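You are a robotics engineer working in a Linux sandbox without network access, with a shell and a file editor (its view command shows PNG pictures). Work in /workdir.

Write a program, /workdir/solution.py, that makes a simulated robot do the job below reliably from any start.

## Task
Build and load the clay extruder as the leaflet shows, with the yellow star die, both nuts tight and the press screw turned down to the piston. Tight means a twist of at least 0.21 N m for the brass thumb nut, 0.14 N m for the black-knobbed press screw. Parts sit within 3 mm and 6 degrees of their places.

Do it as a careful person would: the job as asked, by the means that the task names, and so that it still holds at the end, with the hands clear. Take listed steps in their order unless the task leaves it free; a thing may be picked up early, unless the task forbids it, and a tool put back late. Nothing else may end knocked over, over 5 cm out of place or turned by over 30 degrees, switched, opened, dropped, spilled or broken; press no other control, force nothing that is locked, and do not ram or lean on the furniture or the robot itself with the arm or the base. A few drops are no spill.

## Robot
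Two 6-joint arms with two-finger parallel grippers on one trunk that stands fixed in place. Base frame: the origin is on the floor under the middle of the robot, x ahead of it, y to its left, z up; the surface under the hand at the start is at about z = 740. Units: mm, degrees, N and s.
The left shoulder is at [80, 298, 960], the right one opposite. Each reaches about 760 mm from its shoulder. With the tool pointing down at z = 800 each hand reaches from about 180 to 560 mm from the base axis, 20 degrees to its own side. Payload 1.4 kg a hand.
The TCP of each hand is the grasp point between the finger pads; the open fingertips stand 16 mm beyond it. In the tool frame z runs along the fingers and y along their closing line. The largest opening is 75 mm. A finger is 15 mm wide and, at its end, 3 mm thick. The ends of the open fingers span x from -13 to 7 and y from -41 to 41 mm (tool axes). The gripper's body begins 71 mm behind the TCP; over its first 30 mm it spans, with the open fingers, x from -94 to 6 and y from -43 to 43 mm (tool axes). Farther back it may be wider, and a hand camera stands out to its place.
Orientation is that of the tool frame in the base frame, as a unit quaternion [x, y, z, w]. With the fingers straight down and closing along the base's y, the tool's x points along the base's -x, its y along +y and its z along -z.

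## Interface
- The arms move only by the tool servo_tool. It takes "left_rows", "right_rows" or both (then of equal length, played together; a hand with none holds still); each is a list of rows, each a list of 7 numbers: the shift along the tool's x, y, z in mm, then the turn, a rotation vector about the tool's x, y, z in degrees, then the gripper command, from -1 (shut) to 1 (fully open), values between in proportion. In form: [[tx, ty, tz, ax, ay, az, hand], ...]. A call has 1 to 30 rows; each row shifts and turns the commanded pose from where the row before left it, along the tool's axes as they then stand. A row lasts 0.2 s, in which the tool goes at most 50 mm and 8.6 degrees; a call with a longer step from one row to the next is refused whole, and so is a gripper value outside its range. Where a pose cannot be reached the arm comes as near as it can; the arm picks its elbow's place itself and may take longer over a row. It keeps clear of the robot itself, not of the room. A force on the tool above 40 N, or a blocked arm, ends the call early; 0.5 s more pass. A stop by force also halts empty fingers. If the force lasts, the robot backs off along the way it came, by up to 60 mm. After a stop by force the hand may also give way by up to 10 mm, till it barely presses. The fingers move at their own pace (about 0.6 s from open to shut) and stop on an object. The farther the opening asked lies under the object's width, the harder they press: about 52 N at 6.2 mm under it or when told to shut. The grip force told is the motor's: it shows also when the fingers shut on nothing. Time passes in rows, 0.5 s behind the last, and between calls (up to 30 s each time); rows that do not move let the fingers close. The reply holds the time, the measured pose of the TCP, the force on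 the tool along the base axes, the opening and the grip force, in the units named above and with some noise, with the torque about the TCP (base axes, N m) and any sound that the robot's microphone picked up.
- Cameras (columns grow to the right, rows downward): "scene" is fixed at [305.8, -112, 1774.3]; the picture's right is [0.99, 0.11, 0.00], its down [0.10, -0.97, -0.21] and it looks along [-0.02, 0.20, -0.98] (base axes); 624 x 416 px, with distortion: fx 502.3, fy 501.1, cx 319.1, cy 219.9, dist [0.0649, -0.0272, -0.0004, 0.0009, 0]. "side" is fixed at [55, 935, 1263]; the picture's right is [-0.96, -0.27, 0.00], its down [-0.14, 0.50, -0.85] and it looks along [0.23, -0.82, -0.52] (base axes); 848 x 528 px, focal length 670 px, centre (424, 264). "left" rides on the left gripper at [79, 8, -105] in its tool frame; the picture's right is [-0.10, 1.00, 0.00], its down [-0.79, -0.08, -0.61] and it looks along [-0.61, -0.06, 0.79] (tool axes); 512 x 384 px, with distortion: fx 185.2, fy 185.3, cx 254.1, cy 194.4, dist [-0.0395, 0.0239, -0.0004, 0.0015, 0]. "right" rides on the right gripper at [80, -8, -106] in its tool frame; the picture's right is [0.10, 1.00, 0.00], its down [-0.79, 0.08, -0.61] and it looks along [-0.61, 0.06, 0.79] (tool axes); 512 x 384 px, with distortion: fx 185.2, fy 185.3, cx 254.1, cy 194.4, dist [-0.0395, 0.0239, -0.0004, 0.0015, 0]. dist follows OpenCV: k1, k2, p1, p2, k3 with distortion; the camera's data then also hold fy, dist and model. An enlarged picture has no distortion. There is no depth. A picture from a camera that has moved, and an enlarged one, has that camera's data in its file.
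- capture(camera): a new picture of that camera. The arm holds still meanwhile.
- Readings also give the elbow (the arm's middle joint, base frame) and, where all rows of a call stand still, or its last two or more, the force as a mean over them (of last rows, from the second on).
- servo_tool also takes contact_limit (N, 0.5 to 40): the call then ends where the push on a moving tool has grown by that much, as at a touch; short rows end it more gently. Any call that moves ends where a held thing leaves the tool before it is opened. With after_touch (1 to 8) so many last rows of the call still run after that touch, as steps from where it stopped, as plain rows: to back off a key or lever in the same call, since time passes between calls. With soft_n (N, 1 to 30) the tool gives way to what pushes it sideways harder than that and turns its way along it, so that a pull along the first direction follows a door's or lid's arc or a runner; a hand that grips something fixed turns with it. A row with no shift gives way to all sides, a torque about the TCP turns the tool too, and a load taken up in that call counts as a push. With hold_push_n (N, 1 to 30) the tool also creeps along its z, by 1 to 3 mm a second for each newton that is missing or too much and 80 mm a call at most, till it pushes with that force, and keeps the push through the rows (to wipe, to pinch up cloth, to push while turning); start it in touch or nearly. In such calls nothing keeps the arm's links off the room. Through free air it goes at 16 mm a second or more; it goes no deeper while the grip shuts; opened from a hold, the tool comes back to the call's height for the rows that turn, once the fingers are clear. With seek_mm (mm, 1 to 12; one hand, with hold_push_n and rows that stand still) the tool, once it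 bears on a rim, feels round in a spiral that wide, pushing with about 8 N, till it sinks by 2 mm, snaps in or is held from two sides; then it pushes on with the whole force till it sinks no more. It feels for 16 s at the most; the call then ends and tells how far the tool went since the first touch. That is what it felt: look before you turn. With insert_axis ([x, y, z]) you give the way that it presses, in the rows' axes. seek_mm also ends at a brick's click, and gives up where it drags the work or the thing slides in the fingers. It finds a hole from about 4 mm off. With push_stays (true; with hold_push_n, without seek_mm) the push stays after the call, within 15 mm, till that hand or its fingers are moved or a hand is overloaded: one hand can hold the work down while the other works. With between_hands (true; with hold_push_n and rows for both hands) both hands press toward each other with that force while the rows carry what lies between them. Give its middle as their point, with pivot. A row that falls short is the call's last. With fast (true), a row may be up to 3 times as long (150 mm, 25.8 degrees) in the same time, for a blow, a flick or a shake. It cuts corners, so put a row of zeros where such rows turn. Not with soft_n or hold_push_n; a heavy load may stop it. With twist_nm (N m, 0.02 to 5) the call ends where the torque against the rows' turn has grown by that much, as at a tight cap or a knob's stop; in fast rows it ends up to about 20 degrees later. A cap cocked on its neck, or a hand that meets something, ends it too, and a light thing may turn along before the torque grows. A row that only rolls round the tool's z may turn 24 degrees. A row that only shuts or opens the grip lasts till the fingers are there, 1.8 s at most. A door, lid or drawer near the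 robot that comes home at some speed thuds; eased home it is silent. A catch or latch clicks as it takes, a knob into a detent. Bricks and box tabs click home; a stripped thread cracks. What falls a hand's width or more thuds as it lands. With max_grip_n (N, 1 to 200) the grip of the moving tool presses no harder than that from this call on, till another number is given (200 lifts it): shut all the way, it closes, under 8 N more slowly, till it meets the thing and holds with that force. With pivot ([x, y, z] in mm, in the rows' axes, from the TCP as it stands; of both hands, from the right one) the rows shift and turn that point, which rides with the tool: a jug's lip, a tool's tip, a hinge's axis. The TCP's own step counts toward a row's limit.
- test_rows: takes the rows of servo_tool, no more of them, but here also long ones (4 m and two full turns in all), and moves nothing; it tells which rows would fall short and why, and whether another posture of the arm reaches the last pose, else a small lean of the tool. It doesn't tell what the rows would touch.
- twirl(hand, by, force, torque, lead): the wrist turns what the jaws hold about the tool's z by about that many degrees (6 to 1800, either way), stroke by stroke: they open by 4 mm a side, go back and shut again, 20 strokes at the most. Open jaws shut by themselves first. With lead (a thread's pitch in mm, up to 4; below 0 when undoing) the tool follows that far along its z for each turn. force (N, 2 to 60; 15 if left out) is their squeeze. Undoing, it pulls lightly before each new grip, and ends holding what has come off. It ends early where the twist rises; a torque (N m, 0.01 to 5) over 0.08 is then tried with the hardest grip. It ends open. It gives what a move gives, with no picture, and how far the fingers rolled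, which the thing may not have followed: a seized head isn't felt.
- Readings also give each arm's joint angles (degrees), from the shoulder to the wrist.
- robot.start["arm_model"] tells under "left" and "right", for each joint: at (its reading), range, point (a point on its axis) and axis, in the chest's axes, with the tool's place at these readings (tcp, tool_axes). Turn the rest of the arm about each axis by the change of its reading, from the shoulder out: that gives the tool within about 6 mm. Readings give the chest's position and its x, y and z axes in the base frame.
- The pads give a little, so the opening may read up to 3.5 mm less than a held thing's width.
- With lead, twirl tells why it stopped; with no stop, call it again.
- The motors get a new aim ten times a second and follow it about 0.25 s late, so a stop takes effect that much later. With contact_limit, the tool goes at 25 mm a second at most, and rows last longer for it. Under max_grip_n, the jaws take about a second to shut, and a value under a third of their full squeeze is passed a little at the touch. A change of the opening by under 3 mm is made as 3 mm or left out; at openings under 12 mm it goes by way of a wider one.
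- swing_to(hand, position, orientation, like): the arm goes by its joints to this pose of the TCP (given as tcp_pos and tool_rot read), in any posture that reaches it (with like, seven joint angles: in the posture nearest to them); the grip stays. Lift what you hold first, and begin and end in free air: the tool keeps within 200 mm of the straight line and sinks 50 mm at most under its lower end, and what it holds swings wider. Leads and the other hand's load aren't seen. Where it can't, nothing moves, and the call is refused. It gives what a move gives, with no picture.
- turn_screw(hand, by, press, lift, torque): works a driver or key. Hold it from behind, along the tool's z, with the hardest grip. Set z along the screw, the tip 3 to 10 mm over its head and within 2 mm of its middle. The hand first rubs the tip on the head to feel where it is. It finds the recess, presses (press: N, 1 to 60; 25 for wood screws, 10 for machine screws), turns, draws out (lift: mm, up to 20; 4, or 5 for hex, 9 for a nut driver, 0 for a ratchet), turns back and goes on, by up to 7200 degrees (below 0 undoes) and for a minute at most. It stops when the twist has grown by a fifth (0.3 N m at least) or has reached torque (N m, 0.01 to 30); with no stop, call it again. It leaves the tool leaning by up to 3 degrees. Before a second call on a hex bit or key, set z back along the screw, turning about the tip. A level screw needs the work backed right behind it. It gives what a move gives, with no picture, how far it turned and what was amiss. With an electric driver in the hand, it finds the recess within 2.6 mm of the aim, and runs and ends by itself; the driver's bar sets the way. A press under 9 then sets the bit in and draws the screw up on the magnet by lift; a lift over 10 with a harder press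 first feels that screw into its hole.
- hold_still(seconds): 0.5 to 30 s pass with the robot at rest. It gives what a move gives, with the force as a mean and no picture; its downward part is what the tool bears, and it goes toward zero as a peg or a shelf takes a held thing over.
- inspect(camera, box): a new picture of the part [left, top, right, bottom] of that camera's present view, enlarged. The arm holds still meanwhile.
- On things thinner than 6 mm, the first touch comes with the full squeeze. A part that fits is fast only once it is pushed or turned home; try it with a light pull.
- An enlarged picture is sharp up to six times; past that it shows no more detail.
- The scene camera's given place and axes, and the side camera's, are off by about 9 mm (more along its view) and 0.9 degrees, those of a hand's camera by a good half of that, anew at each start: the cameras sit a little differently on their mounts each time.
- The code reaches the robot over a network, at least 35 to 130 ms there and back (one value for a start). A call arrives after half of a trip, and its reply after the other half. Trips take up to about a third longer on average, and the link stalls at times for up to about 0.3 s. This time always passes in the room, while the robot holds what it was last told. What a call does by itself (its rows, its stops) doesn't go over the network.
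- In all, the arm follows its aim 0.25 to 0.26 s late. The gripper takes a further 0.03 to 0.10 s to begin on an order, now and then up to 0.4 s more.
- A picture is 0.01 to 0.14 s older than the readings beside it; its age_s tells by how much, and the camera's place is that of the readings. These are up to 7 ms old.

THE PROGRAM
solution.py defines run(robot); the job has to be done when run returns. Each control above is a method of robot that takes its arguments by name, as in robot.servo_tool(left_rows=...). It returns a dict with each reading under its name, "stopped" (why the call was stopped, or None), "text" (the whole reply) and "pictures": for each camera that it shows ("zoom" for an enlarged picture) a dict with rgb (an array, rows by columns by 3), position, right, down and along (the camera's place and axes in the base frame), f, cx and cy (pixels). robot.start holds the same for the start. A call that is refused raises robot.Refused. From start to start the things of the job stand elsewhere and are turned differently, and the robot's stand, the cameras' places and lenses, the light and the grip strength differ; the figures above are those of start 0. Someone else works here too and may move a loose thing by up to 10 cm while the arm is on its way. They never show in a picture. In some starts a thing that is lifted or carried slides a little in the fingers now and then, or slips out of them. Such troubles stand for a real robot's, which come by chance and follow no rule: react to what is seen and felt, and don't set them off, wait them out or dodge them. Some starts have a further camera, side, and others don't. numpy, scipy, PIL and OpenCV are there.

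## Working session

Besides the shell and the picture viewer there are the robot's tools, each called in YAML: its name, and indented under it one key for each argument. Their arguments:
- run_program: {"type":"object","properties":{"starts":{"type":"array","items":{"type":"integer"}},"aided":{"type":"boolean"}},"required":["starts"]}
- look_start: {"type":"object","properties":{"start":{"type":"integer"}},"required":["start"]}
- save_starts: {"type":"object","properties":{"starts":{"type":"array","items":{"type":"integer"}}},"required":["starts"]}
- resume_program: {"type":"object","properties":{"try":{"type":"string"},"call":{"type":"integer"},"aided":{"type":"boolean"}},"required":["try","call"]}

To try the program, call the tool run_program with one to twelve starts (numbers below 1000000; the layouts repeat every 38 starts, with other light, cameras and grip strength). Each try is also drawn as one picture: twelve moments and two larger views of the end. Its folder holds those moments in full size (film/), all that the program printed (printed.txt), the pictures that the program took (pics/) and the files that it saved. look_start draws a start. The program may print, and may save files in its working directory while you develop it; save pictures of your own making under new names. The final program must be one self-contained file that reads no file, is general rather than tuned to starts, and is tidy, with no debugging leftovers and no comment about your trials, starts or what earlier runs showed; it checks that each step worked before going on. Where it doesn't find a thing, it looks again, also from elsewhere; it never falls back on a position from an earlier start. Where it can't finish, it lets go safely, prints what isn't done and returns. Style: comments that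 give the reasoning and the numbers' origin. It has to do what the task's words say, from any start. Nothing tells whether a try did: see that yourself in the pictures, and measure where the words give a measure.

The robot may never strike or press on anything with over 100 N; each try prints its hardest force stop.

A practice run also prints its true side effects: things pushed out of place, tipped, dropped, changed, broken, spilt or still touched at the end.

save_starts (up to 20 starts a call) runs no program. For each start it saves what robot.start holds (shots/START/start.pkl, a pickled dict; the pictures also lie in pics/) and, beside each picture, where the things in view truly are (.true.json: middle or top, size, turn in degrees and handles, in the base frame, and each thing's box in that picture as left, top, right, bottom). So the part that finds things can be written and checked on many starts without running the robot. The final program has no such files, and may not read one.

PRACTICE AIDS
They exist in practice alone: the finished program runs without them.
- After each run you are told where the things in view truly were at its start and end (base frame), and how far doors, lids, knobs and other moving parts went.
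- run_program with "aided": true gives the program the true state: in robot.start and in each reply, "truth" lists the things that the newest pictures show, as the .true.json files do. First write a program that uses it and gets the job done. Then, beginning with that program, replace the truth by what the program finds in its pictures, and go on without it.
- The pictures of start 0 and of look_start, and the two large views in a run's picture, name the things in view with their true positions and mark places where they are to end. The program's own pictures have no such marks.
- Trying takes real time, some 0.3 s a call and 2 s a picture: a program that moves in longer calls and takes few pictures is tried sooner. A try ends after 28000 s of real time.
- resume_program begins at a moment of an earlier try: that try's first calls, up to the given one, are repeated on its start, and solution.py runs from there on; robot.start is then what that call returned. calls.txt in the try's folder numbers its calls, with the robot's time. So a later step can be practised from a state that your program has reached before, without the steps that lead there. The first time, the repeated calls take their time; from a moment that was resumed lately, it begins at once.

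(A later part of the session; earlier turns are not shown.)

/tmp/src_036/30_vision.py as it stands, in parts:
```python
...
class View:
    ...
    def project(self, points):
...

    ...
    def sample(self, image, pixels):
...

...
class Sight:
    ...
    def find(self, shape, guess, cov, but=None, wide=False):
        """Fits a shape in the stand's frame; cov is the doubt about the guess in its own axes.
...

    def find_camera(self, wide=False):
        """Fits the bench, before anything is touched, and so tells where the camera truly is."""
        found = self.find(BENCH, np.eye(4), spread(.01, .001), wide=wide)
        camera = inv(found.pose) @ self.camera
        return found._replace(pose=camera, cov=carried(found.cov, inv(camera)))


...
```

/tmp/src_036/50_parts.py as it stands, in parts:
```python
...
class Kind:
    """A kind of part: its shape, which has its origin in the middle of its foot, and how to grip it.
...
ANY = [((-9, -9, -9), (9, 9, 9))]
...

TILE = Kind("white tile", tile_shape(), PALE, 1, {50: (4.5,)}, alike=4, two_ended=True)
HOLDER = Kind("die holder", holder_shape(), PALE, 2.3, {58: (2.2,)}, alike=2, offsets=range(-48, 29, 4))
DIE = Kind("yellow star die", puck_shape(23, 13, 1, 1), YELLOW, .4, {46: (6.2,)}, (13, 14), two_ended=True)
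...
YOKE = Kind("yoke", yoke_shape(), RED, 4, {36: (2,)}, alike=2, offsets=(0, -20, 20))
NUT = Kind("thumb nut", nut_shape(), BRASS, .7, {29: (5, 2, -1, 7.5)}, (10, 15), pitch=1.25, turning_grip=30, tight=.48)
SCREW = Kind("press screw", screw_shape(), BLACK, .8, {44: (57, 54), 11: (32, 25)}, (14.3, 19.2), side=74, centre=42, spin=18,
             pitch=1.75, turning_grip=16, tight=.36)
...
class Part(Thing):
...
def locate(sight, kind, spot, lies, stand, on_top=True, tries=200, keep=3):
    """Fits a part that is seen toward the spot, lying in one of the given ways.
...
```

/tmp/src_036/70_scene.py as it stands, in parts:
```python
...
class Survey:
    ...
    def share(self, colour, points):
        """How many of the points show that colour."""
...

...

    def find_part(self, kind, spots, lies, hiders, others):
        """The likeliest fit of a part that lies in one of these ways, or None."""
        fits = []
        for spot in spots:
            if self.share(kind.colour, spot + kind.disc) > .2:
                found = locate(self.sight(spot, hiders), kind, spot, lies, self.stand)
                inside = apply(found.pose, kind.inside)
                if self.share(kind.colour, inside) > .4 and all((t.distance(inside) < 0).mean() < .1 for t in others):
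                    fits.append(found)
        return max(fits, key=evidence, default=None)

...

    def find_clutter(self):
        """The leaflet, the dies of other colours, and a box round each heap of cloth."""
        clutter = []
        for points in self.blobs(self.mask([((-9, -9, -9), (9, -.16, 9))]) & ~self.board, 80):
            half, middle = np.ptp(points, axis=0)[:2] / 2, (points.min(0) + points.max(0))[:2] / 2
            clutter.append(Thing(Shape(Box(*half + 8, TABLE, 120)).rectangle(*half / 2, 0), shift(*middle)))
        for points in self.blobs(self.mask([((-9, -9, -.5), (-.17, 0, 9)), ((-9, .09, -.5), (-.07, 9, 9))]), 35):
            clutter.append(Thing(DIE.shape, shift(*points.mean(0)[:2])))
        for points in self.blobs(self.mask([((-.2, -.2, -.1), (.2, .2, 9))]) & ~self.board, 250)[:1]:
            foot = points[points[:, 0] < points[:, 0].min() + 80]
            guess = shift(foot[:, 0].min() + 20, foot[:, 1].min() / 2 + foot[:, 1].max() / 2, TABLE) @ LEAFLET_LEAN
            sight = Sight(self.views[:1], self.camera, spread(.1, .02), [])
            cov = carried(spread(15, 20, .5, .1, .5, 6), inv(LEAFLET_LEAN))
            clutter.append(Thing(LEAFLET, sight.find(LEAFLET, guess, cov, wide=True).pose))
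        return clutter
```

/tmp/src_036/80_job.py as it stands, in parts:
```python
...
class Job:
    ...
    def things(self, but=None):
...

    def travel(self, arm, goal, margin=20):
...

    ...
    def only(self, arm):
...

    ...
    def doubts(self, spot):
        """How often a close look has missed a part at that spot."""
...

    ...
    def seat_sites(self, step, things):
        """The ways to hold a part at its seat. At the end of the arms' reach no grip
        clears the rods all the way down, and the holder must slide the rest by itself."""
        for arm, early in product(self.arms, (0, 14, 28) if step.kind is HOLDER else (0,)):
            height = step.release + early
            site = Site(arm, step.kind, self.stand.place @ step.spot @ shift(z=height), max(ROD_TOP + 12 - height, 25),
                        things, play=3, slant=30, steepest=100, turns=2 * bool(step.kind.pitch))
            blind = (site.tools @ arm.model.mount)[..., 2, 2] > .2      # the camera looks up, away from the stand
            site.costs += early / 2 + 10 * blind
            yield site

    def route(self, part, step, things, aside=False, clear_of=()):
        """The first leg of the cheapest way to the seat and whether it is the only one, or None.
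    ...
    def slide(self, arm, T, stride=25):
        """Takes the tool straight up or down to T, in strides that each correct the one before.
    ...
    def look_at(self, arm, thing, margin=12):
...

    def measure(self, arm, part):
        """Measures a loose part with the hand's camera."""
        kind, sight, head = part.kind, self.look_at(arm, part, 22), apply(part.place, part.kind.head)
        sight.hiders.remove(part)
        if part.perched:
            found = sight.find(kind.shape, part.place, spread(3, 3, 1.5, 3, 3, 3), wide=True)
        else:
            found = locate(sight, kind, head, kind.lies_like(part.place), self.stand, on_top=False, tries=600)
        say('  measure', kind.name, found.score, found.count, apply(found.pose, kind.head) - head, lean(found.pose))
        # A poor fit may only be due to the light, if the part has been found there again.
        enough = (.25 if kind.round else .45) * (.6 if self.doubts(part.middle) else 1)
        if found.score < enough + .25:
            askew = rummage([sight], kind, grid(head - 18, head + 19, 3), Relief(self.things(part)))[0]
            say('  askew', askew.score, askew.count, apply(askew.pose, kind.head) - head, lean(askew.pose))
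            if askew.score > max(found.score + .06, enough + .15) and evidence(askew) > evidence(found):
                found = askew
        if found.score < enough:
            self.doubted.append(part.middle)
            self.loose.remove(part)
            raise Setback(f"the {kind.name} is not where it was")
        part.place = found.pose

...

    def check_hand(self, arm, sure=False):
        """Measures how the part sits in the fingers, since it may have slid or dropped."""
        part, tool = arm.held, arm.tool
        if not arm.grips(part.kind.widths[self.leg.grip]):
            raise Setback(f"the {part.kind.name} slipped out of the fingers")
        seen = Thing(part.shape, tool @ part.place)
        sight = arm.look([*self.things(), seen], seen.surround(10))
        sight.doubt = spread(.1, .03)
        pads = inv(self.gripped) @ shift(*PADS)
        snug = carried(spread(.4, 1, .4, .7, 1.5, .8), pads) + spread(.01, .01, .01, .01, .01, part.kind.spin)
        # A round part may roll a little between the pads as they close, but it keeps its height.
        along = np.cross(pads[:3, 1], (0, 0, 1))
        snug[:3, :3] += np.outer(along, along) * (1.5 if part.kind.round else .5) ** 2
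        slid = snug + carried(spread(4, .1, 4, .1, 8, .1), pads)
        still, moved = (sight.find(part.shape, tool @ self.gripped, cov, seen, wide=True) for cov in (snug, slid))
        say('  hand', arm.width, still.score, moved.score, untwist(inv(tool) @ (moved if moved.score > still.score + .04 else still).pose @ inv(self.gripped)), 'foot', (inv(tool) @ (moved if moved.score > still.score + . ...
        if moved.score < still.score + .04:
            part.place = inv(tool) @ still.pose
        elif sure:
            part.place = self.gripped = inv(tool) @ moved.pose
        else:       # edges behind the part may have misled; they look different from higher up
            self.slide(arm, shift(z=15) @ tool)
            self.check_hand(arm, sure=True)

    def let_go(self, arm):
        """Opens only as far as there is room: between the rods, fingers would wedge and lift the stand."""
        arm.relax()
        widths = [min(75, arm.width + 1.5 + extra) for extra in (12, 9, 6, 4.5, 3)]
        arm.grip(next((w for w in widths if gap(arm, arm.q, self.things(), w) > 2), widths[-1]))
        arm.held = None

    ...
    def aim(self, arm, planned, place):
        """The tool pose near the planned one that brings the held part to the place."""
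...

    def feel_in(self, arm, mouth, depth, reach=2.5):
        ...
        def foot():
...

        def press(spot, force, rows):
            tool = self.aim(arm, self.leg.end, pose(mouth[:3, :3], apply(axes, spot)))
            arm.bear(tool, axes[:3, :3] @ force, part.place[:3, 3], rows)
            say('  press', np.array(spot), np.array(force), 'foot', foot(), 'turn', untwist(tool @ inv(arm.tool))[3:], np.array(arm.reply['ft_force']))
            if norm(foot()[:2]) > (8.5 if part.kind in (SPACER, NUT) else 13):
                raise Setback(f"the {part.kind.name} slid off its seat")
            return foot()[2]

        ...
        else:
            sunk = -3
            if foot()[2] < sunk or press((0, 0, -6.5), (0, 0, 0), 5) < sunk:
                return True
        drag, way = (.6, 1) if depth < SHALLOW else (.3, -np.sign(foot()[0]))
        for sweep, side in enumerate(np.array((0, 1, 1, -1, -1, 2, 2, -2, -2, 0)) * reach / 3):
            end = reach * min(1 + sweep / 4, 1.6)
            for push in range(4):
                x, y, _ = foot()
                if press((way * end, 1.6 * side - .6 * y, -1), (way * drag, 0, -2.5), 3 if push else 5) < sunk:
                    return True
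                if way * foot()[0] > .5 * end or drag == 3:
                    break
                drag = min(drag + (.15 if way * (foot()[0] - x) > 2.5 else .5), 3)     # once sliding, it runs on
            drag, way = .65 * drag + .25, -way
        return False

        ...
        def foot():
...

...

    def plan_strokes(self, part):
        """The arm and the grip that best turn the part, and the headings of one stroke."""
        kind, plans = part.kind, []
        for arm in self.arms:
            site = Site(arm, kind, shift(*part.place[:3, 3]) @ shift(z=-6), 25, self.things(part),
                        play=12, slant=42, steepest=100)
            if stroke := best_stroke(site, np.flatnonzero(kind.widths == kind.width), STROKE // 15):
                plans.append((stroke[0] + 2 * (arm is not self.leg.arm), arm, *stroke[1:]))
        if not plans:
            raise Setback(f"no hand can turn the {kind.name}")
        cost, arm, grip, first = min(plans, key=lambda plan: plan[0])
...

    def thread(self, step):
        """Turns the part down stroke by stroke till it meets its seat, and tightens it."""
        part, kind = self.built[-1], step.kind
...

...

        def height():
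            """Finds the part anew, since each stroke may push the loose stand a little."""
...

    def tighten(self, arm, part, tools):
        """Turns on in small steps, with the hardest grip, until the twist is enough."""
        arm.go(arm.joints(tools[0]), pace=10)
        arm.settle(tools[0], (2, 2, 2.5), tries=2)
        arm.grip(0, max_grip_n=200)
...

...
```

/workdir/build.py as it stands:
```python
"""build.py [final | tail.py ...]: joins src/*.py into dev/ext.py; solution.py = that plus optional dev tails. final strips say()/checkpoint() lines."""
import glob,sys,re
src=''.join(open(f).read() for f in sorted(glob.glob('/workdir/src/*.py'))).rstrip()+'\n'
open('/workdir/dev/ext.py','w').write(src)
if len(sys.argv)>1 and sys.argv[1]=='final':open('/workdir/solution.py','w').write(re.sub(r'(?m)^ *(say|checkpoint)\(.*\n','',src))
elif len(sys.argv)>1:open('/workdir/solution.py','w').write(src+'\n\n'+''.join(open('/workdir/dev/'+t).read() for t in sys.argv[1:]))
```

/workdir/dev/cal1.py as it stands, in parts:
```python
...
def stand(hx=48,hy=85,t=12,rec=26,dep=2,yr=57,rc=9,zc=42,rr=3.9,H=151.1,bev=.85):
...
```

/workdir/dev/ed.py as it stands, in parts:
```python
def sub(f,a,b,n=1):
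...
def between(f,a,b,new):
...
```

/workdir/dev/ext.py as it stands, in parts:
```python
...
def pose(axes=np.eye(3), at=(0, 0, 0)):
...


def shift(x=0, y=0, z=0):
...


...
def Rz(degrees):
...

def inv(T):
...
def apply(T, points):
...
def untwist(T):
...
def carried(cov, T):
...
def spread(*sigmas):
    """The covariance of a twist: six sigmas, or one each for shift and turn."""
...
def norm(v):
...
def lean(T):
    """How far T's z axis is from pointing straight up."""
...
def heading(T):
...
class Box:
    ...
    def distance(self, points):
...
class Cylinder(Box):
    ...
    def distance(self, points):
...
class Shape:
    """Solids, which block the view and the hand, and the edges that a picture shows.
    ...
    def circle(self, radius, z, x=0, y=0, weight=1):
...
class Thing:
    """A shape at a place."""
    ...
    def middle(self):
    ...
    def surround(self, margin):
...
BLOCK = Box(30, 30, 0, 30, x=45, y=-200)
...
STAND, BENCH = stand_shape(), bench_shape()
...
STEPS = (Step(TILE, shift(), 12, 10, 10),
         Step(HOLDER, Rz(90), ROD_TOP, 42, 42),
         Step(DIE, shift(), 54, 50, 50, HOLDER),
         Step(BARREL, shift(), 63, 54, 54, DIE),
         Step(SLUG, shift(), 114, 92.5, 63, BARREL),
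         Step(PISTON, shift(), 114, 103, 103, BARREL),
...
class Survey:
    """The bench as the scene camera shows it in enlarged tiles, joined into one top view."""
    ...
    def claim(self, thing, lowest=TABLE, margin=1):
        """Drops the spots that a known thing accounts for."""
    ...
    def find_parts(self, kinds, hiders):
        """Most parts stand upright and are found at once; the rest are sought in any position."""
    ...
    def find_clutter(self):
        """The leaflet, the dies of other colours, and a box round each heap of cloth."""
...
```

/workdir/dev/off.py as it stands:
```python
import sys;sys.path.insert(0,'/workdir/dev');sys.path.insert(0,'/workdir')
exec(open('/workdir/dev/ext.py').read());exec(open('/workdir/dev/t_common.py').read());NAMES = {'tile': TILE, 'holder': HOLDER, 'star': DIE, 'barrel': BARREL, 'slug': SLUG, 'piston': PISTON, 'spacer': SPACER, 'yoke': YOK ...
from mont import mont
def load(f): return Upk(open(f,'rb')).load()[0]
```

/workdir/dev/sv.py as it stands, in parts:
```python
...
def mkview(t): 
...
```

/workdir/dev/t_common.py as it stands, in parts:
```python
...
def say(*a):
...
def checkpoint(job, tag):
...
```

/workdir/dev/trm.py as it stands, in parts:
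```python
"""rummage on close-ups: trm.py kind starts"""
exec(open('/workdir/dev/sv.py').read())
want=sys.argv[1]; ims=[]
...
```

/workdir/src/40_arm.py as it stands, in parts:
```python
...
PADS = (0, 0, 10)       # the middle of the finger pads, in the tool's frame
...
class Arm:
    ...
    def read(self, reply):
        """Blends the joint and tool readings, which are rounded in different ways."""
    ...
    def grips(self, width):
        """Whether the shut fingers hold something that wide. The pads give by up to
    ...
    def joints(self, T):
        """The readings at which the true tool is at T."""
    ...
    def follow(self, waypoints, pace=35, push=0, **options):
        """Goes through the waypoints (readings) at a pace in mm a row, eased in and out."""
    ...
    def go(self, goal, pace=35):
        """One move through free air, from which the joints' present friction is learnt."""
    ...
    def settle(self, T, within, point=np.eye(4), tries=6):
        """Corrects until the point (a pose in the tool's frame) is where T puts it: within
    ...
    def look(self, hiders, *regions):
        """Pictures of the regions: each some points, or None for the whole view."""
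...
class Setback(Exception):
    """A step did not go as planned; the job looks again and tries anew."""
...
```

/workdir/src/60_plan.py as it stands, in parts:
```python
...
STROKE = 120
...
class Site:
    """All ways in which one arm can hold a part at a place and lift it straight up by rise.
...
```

```bash
cd /workdir; ls runs/036_start17/*.pkl | tr '\n' ' '; grep -E "SURVEY" runs/036_start17/log.txt | sed -n '1p;3p' | sed 's/array//g; s/ \+/ /g' | cut -c1-700; cat > dev/tsv2.py <<'E'
"""tsv2.py run/sv_N.pkl ...: redo a first survey offline, picture to /tmp/sv.png"""
exec(open('/workdir/dev/sv.py').read())
_fp=Survey.find_part; SC={}
def fp(self,*a):
    f=_fp(self,*a)
    if f: SC[f.pose.tobytes()]=f.score
    if V: print('   ',a[0].name,len(a[1]),len(a[2]),f and (round(f.score,2),round(f.count),apply(f.pose,a[0].head).round(),round(lean(f.pose))))
    return f
Survey.find_part=fp; V='-v' in sys.argv
for f in [a for a in sys.argv[1:] if a!='-v']:
    d=pickle.load(open(f,'rb')); stand=Thing(STAND,d['stand']); S=Survey([mkview(v) for v in d['views']],d['camera'],stand)
    cl=S.find_clutter(); spots=list(S.spots)
    for c in cl+[Thing(Shape(BLOCK))]: S.claim(c)
    S.claim(stand,20)
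    found=S.find_parts([st.kind for st in STEPS],[stand,Thing(Shape(BLOCK))])
    print(f.split('runs/')[-1],len(found),' '.join(f"{p.kind.name.split()[-1]}:{SC[p.place.tobytes()]:.2f}" for p in found),flush=True)
    im=np.clip(S.image[...,::-1],0,255).astype(np.uint8).copy(); eye=d['camera'][:3,3]; im=cv2.resize(im,None,fx=2,fy=2)
    def px(P): P=eye+(P-eye)*((eye[2]-8)/(eye[2]-P[:,2]))[:,None]; return (2*(P[:,:2]-S.LOW)/S.STEP)[:,::-1].round().astype(int)
    for p in found: cv2.putText(im,p.kind.name.split()[-1],tuple(px(p.middle[None])[0]+(10,-20)),0,.5,(0,255,0),1)
    for u in px(np.array(spots).reshape(-1,3)): cv2.circle(im,tuple(u),2,(255,0,255),-1)
    cv2.imwrite('/tmp/sv.png',im)
E
python3 build.py; python3 dev/tsv2.py runs/036_start17/sv_15.pkl -v
```

```text
runs/036_start17/ck_1006.pkl runs/036_start17/ck_109.pkl runs/036_start17/ck_148.pkl runs/036_start17/ck_200.pkl runs/036_start17/ck_263.pkl runs/036_start17/ck_299.pkl runs/036_start17/ck_378.pkl runs/036_start17/ck_414.pkl runs/036_start17/ck_452.pkl runs/036_start17/ck_483.pkl runs/036_start17/ck_610.pkl runs/036_start17/ck_64.pkl runs/036_start17/ck_657.pkl runs/036_start17/ck_784.pkl runs/036_start17/ck_822.pkl runs/036_start17/ck_984.pkl runs/036_start17/seek_318.pkl runs/036_start17/sv_15.pkl runs/036_start17/sv_161.pkl runs/036_start17/sv_220.pkl runs/036_start17/sv_312.pkl runs/036_start17/sv_326.pkl runs/036_start17/sv_332.pkl runs/036_start17/sv_339.pkl runs/036_start17/sv_346.pkl [15 8s 41r] SURVEY [('die holder', ([-164., 334., 0.]), 1), ('yoke', ([ -27., -215., 0.]), 0), ('barrel', ([-40., 166., 0.]), 0), ('spacer', ([ 55., 161., 0.]), 1), ('spacer', ([ 55., 231., 0.]), 1), ('white tile', ([-137., 117., 0.]), 1), ('clay slug', ([ 88., 305., 0.]), 1), ('yellow star die', ([-100., -76., 0.]),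 0), ('thumb nut', ([ 83., -264., 0.]), 0), ('thumb nut', ([-175., -240., 0.]), 0), ('press screw', ([ 114., -267., -8.]), 74), ('piston', ([-213., 360., 8.]), 93)] 4
[220 300s 417r] SURVEY [('yoke', ([ -27., -215., 0.]), 0), ('spacer', ([ 55., 161., 0.]), 1), ('spacer', ([ 55., 231., 0.]), 1), ('clay slug', ([ 88., 305., 0.]), 1), ('thumb nut', ([ 83., -264., 0.]), 0), ('thumb nut', ([-175., -240., 0.]), 0), ('press screw', ([ 114., -267., -8.]), 74), ('barrel', ([ 14., 212., 0.]), 1)] 4
    die holder 27 9 (np.float64(0.81), 213, array([-164.,  334.,    6.]), 1)
    yoke 25 9 (np.float64(0.82), 226, array([ -27., -215.,    5.]), 0)
    barrel 21 1 (np.float64(0.77), 189, array([-40., 166.,  30.]), 0)
    spacer 19 1 (np.float64(0.79), 100, array([ 55., 161.,  37.]), 1)
    spacer 17 1 (np.float64(0.77), 100, array([ 55., 231.,  37.]), 1)
    white tile 15 5 (np.float64(0.75), 84, array([-137.,  117.,    6.]), 1)
    clay slug 13 1 (np.float64(0.68), 105, array([ 88., 305.,  20.]), 1)
    yellow star die 12 1 (np.float64(0.67), 95, array([-100.,  -76.,    7.]), 0)
    piston 11 1 (0, 0, array([314., 194.,   0.]), 0)
    thumb nut 11 1 (np.float64(0.78), 92, array([  83., -264.,   10.]), 0)
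    thumb nut 10 1 (np.float64(0.77), 92, array([-175., -240.,   10.]), 0)
    piston 27 1 (0, 0, array([314., 194.,   0.]), 0)
    press screw 9 19 (np.float64(0.58), 170, array([ 174., -249.,   10.]), 74)
    piston 6 10 (np.float64(0.38), 103, array([-201.,  358.,    7.]), 93)
036_start17/sv_15.pkl 12 holder:0.81 yoke:0.82 barrel:0.77 spacer:0.79 spacer:0.77 tile:0.75 slug:0.68 die:0.67 nut:0.78 nut:0.77 screw:0.58 piston:0.38
```

View /tmp/sv.png

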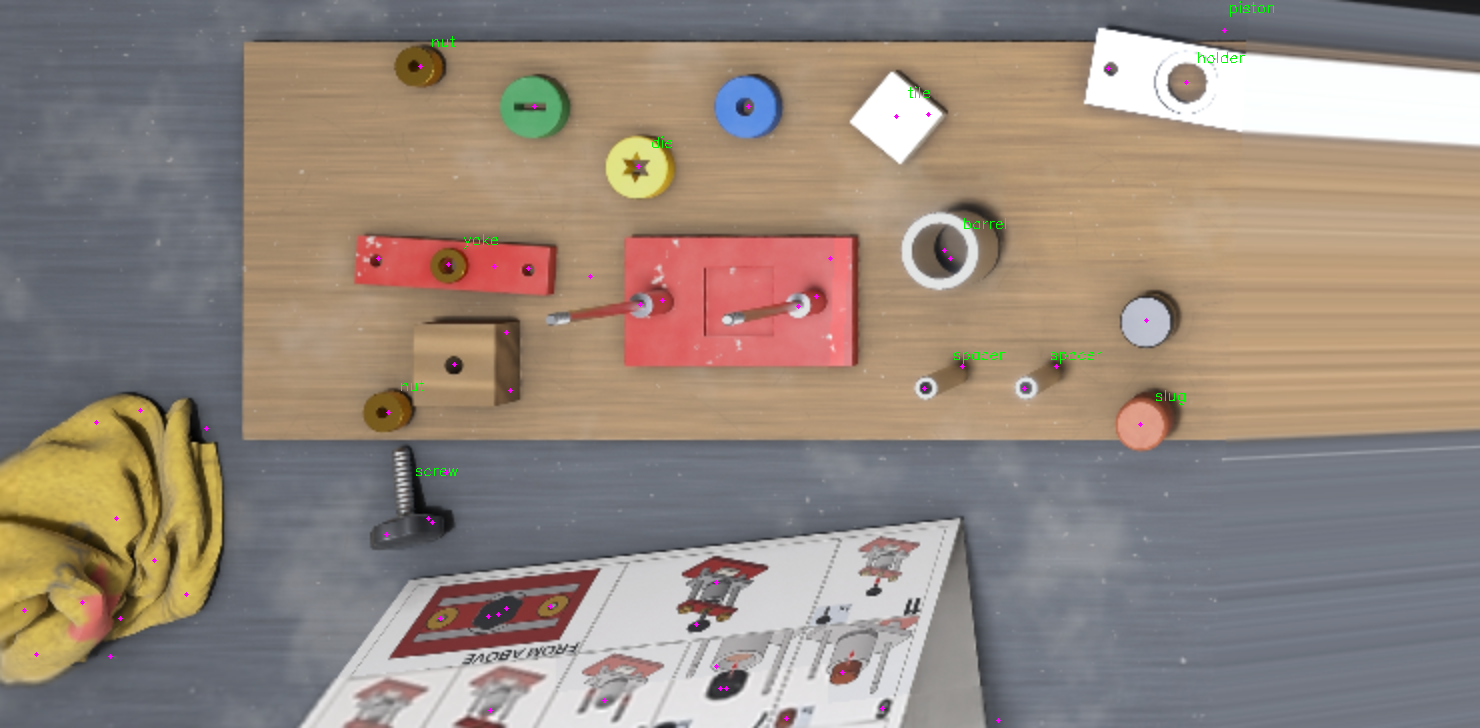

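```bash
cd /workdir; python3 dev/tsv2.py runs/036_start41/sv_15.pkl -v
```

```text
    die holder 26 9 (np.float64(0.82), 268, array([-118.,  391.,    4.]), 8)
    yoke 23 9 (np.float64(0.84), 222, array([ -85., -198.,    5.]), 0)
    barrel 20 1 (np.float64(0.81), 198, array([-142.,  148.,   30.]), 0)
    spacer 19 1 (np.float64(0.77), 101, array([ 55., 231.,  37.]), 0)
    spacer 17 1 (np.float64(0.77), 100, array([ 55., 161.,  37.]), 0)
    white tile 15 5 (np.float64(0.65), 84, array([-135.,  -72.,    6.]), 0)
    clay slug 12 1 (np.float64(0.7), 106, array([  8., 270.,  20.]), 0)
    yellow star die 11 1 None
    piston 11 1 (np.float64(0.62), 98, array([131., 255.,   0.]), 0)
    thumb nut 9 1 (np.float64(0.89), 92, array([  40., -310.,   10.]), 0)
    thumb nut 8 1 (np.float64(0.8), 92, array([-114., -366.,   10.]), 0)
    yellow star die 26 1 None
    press screw 7 19 (np.float64(0.63), 159, array([  65., -146.,   22.]), 74)
    yellow star die 4 10 None
036_start41/sv_15.pkl 11 holder:0.82 yoke:0.84 barrel:0.81 spacer:0.77 spacer:0.77 tile:0.65 slug:0.70 piston:0.62 nut:0.89 nut:0.80 screw:0.63
```

View /tmp/sv.png

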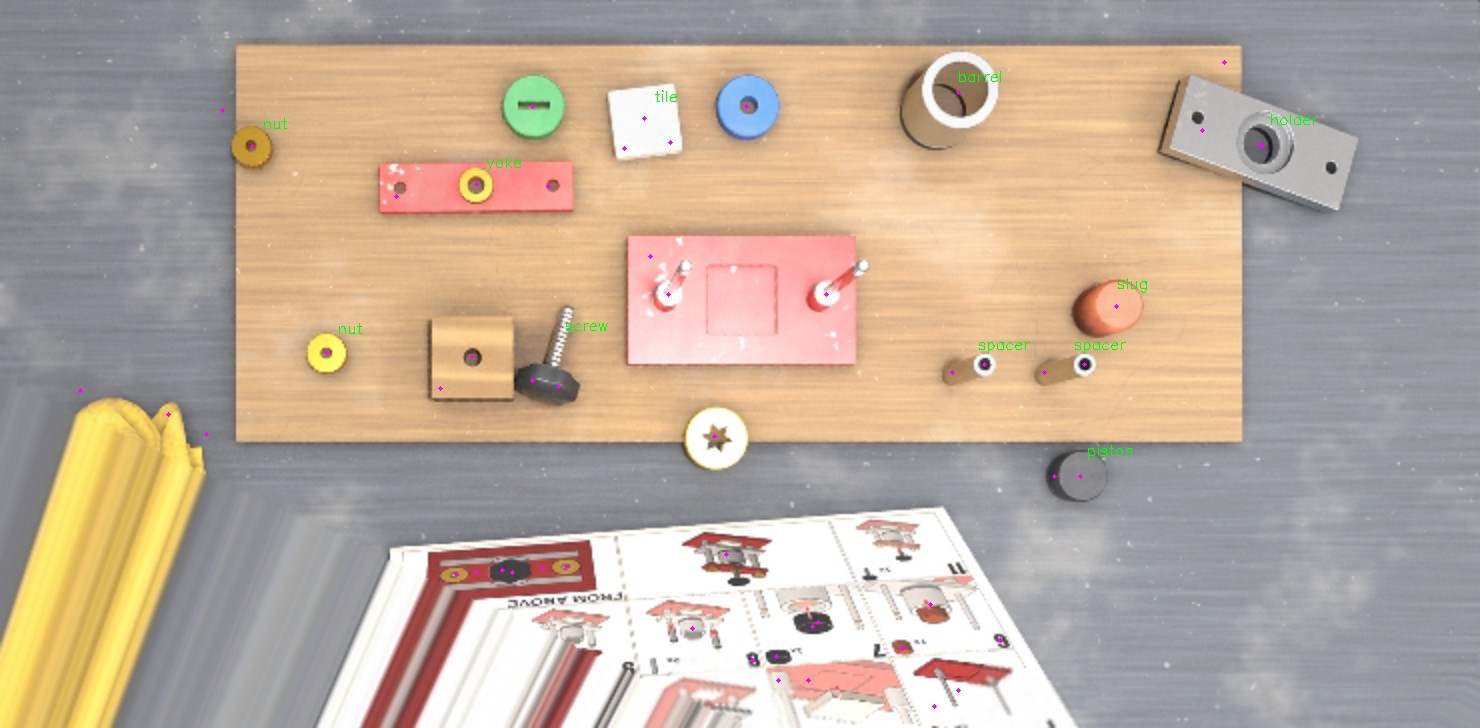

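```bash
cd /workdir; cat > /tmp/e1.py <<'E'
exec(open('/workdir/dev/ed.py').read())
# E: survey
between('70_scene.py','    def find_part(self','    def find_clutter','''    def find_part(self, kind, colour, spots, lies, hiders, others):
        """The likeliest fit of a part that lies in one of these ways, or None."""
        fits = []
        for spot in spots:
            if self.share(colour, spot + kind.disc) > .2:
                found = locate(self.sight(spot, hiders), kind, spot, lies, self.stand)
                inside = apply(found.pose, kind.inside)
                if self.share(colour, inside) > .4 and all((t.distance(inside) < 0).mean() < .1 for t in others):
                    fits.append(found)
        return max(fits, key=evidence, default=None)

    def find_parts(self, kinds, hiders):
        """Most parts stand upright and are found at once. The rest are sought at spots that seemed
        accounted for, then in any colour since glare may bleach them, and last in any position."""
        parts, left, all_spots = [], sorted(kinds, key=lambda kind: -kind.shape.reach), self.spots
        for way, enough in (("upright", .55), ("any spot", .6), ("any colour", .6), ("any position", .33)):
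            for kind in [k for k in left if k is not SCREW or way == "any position"]:
                found = self.find_part(kind, ANY if way == "any colour" else kind.colour,
                                       all_spots if way == "any spot" else self.spots,
                                       [T for T in kind.lies if lean(T) < 1 or way == "any position"],
                                       hiders, hiders + parts)
                if found and found.score > enough:
                    parts.append(Part(kind, found.pose))
                    self.claim(parts[-1])
                    left.remove(kind)
        return parts

''')
sub('30_vision.py','''    def find_camera(self''','''    def greenish(self, points):
        """Whether a third of these points (stand's frame) show at least a fifth less red than green."""
        view = self.views[0]
        red, green, _ = view.sample(view.rgb, view.project(apply(inv(self.camera), points))).T
        return (red < .8 * green).mean() > 1 / 3

    def find_camera(self''')
sub('80_job.py','''        if found.score < enough:
            self.doubted''','''        # The other dies, one green and one blue, have the same outline.
        if found.score < enough or kind is DIE and sight.greenish(apply(found.pose, kind.inside)):
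            self.doubted''')
# C
sub('80_job.py','''            site.costs += early / 2 + 10 * blind
''','''            site.costs += early / 2 + 10 * blind
            if step.kind is SCREW:      # held by the knob's faces it swings too easily to be set on its thread
                site.costs[SCREW.widths == KNOB_THICK] = np.inf
''')
sub('50_parts.py','(14.3, 19.2), side=74','(KNOB_THICK, 19.2), side=74')
sub('50_parts.py','TILE = Kind(','KNOB_THICK = 14.3\nTILE = Kind(')
# B
between('80_job.py','    def check_hand(','    def let_go(','''    def check_hand(self, arm, suspected=None):
        """Measures how the part sits in the fingers, since it may have slid or dropped.

        Edges behind the part can feign a slide. They look different from higher up,
        so a suspected slide is believed only if a picture from there shows it, too.
        """
        part, tool = arm.held, arm.tool
        if not arm.grips(part.kind.widths[self.leg.grip]):
            raise Setback(f"the {part.kind.name} slipped out of the fingers")
        seen = Thing(part.shape, tool @ part.place)
        sight = arm.look([*self.things(), seen], seen.surround(10))
        sight.doubt = spread(.1, .03)
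        pads = inv(self.gripped) @ shift(*PADS)
        snug = carried(spread(.4, 1, .4, .7, 1.5, .8), pads) + spread(.01, .01, .01, .01, .01, part.kind.spin)
        # A round part may roll a little between the pads as they close, but it keeps its height.
        along = np.cross(pads[:3, 1], (0, 0, 1))
        snug[:3, :3] += np.outer(along, along) * (1.5 if part.kind.round else .5) ** 2
        slid = snug + carried(spread(4, .1, 4, .1, 8, .1), pads)
        # Each guess with its doubt, and by how much it must fit better than the plain one.
        guesses = [(self.gripped, snug, 0), (self.gripped, slid, .04 if suspected is None else .15)]
        if suspected is not None:
            guesses.append((suspected, snug + carried(spread(.8, .1, .8, .1, 1.5, .1), pads), .04))
        fits = [sight.find(part.shape, tool @ place, cov, seen, wide=True) for place, cov, _ in guesses]
        choice = np.argmax([found.score - lead for found, (*_, lead) in zip(fits, guesses)])
        say('  hand', arm.width, fits[0].score, max(f.score for f in fits[1:]), untwist(inv(tool) @ fits[choice].pose @ inv(self.gripped)), 'choice', choice, [round(float(f.score), 2) for f in fits], 'foot', (inv(tool) @ fits[choice].pose - part.place)[:3, 3])
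        if choice and suspected is None:
            self.slide(arm, shift(z=15) @ tool)
            return self.check_hand(arm, inv(tool) @ fits[choice].pose)
        part.place = inv(tool) @ fits[choice].pose
        if choice:
            self.gripped = part.place

''')
# D
sub('80_job.py','''        def press(spot, force, rows):
            tool = self.aim(arm, self.leg.end, pose(mouth[:3, :3], apply(axes, spot)))''','''        def press(spot, force, rows, yaw=0):
            tool = self.aim(arm, self.leg.end, pose(mouth[:3, :3], apply(axes, spot)) @ Rz(yaw))''')
sub('80_job.py','''                x, y, _ = foot()
                if press((way * end, 1.6 * side - .6 * y, -1), (way * drag, 0, -2.5), 3 if push else 5) < sunk:''','''                x, y, _ = foot()
                # A bar that doesn't slide may be on one rod only; a slight turn finds the other.
                yaw = (0, 1.3, -1.3, 0)[push] * way * (part.kind in (HOLDER, YOKE) and sweep > 0)
                if press((way * end, 1.6 * side - .6 * y, -1), (way * drag, 0, -2.5), 3 if push else 5, yaw) < sunk:''')
# A
between('80_job.py','    def thread(self','    def tighten(','''    def find_on_thread(self, arm, part):
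        """Finds the part anew, since each stroke may push the loose stand a little.
        Its height follows from the turns more exactly than from a picture."""
        found = self.look_at(arm, part).find(part.shape, part.place, spread(1.5, 1.5, 1, .3, .3, part.kind.spin),
                                             part, wide=True)
        say('STROKE seen', found.score, untwist(inv(self.stand.place @ shift(y=round(part.place[1, 3] / 57) * 57)) @ found.pose), part.place[2, 3] - self.stand.place[2, 3])
        if found.score < .3:
            if self.doubts(part.middle):    # missed twice: it has come off
                self.built.remove(part)
            self.doubted.append(part.middle)
            raise Setback(f"the {part.kind.name} is not on its thread")
        part.place = shift(*found.pose[:2, 3], part.place[2, 3]) @ Rz(heading(found.pose))

    def thread(self, step):
        """Turns the part down stroke by stroke till it meets its seat, and tightens it."""
        part, kind = self.built[-1], step.kind
        arm, grip, headings = self.plan_strokes(part, step)

        def tool(yaw, above=0):
            return shift(*part.place[:3, 3]) @ Rz(yaw) @ shift(z=above) @ grip

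        self.only(arm)
        arm.opening = kind.width + 14
        self.travel(arm, arm.joints(tool(headings[0]) @ shift(z=-42)))
        self.find_on_thread(arm, part)
        arm.settle(tool(headings[0]) @ shift(z=-25), (3, 2, 5), tries=2)
        arm.go(arm.joints(tool(headings[0], 2)), pace=12)
        stalled = False
        for _ in range(int(2 * 360 / STROKE * (step.release - step.seat) / kind.pitch)):
            self.find_on_thread(arm, part)
            above = part.place[2, 3] - self.stand.place[2, 3] - step.seat
            if stalled and above < 1.8:
                break
            arm.settle(tool(headings[0]), (3, 3, 1.7), tries=2)
            say('    begin', (arm.tool @ inv(grip) - part.place)[:3, 3])
            arm.grip(0, max_grip_n=kind.turning_grip)
            path = [arm.joints(tool(yaw)) for yaw in headings]
            try:
                arm.follow(path[1:], pace=14, push=1.5 * (above > step.release - step.seat - 3), twist_nm=.15)
                stalled = False
            except Setback:
                stalled = True
            say('    end', (arm.tool @ inv(grip) - part.place)[:3, 3], heading(arm.tool @ inv(grip)) - headings[0], arm.width, stalled, np.array(arm.reply['ft_force']), np.array(arm.reply['ft_torque']))
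            done = int(np.argmin([norm(q - arm.q) for q in path]))
            part.place = shift(z=-min(above, kind.pitch * (headings[0] - headings[done]) / 360)) @ part.place
            arm.grip(kind.width + 14)
            # The way back is raised: open fingers that rub on the yoke would turn the whole stand.
            back = [tool(yaw, 4) for yaw in headings[1:done][::-1]] + [tool(headings[0])]
            arm.follow([arm.joints(T) for T in back], pace=14)
        else:
            raise Setback(f"the {kind.name} does not come down")
        checkpoint(self, 'threaded')
        self.tighten(arm, part, [tool(yaw) for yaw in np.arange(headings[2], headings[-1], -1)])
        arm.go(arm.joints(arm.tool @ shift(z=-42)), pace=12)

''')
sub('80_job.py','def plan_strokes(self, part):','def plan_strokes(self, part, step):')
sub('80_job.py','''site = Site(arm, kind, shift(*part.place[:3, 3]) @ shift(z=-6), 25, self.things(part),''','''site = Site(arm, kind, shift(*part.place[:2, 3], step.seat + 1), 25, self.things(part),''')
sub('80_job.py','arm.settle(tools[0], (2, 2, 2.5), tries=2)','arm.settle(tools[0], (2.5, 2.5, 1.7), tries=3)')
E
python3 /tmp/e1.py; python3 build.py; sed -i 's/a\[0\].name,len(a\[1\]),len(a\[2\])/a[0].name,len(a[2]),len(a[3])/' dev/tsv2.py; ls runs/03[56]*/sv_1[0-9].pkl runs/029*/sv_1[0-9].pkl runs/028*/sv_1[0-9].pkl | wc -l; time python3 dev/tsv2.py runs/036*/sv_1[0-9].pkl
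```

```text
47
036_start11/sv_15.pkl 12 holder:0.82 yoke:0.90 barrel:0.77 spacer:0.84 spacer:0.84 tile:0.76 slug:0.63 die:0.74 piston:0.67 nut:0.86 nut:0.84 screw:0.54
036_start14/sv_15.pkl 12 holder:0.83 yoke:0.84 barrel:0.77 spacer:0.79 spacer:0.77 tile:0.71 die:0.71 nut:0.87 nut:0.86 screw:0.51 slug:0.66 piston:0.50
036_start17/sv_15.pkl 12 holder:0.81 yoke:0.82 barrel:0.77 spacer:0.79 spacer:0.77 tile:0.75 slug:0.68 die:0.67 nut:0.78 nut:0.77 piston:0.79 screw:0.58
036_start39/sv_15.pkl 12 holder:0.82 yoke:0.81 barrel:0.76 spacer:0.68 spacer:0.68 tile:0.63 slug:0.68 die:0.71 piston:0.60 nut:0.73 nut:0.73 screw:0.36
036_start4/sv_15.pkl 12 holder:0.76 yoke:0.86 barrel:0.76 spacer:0.73 spacer:0.69 tile:0.72 slug:0.65 die:0.73 piston:0.62 nut:0.82 nut:0.72 screw:0.59
036_start41/sv_15.pkl 12 holder:0.82 yoke:0.84 barrel:0.81 spacer:0.77 spacer:0.77 tile:0.65 slug:0.70 piston:0.62 nut:0.89 nut:0.80 die:0.76 screw:0.63
036_start47/sv_15.pkl 12 holder:0.86 yoke:0.82 barrel:0.78 spacer:0.74 spacer:0.70 tile:0.71 slug:0.67 die:0.76 piston:0.65 nut:0.86 nut:0.86 screw:0.59
036_start48/sv_15.pkl 12 holder:0.77 yoke:0.83 barrel:0.76 spacer:0.88 spacer:0.70 tile:0.71 slug:0.58 die:0.71 piston:0.65 nut:0.83 nut:0.79 screw:0.50
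036_start54/sv_15.pkl 12 holder:0.77 yoke:0.84 barrel:0.74 spacer:0.68 spacer:0.63 tile:0.77 die:0.69 piston:0.68 nut:0.78 screw:0.62 slug:0.52 nut:0.60
036_start56/sv_15.pkl 12 holder:0.83 yoke:0.86 barrel:0.79 spacer:0.69 spacer:0.64 tile:0.71 die:0.69 piston:0.63 nut:0.80 nut:0.78 screw:0.39 slug:0.64
036_start6/sv_15.pkl 12 holder:0.81 yoke:0.88 barrel:0.75 spacer:0.71 spacer:0.71 tile:0.76 slug:0.66 die:0.71 piston:0.65 nut:0.86 nut:0.84 screw:0.62
036_start7/sv_15.pkl 12 holder:0.76 yoke:0.82 barrel:0.70 spacer:0.79 spacer:0.78 tile:0.79 die:0.66 piston:0.61 nut:0.81 nut:0.80 screw:0.56 slug:0.65
real	1m15.813s
user	1m15.204s
sys	0m0.481s
```

```bash
cd /workdir; python3 build.py t_common.py t_run.py; python3 -c "import ast;ast.parse(open('solution.py').read())"; cp -r src /tmp/src_040
```

```text
(no output)
```

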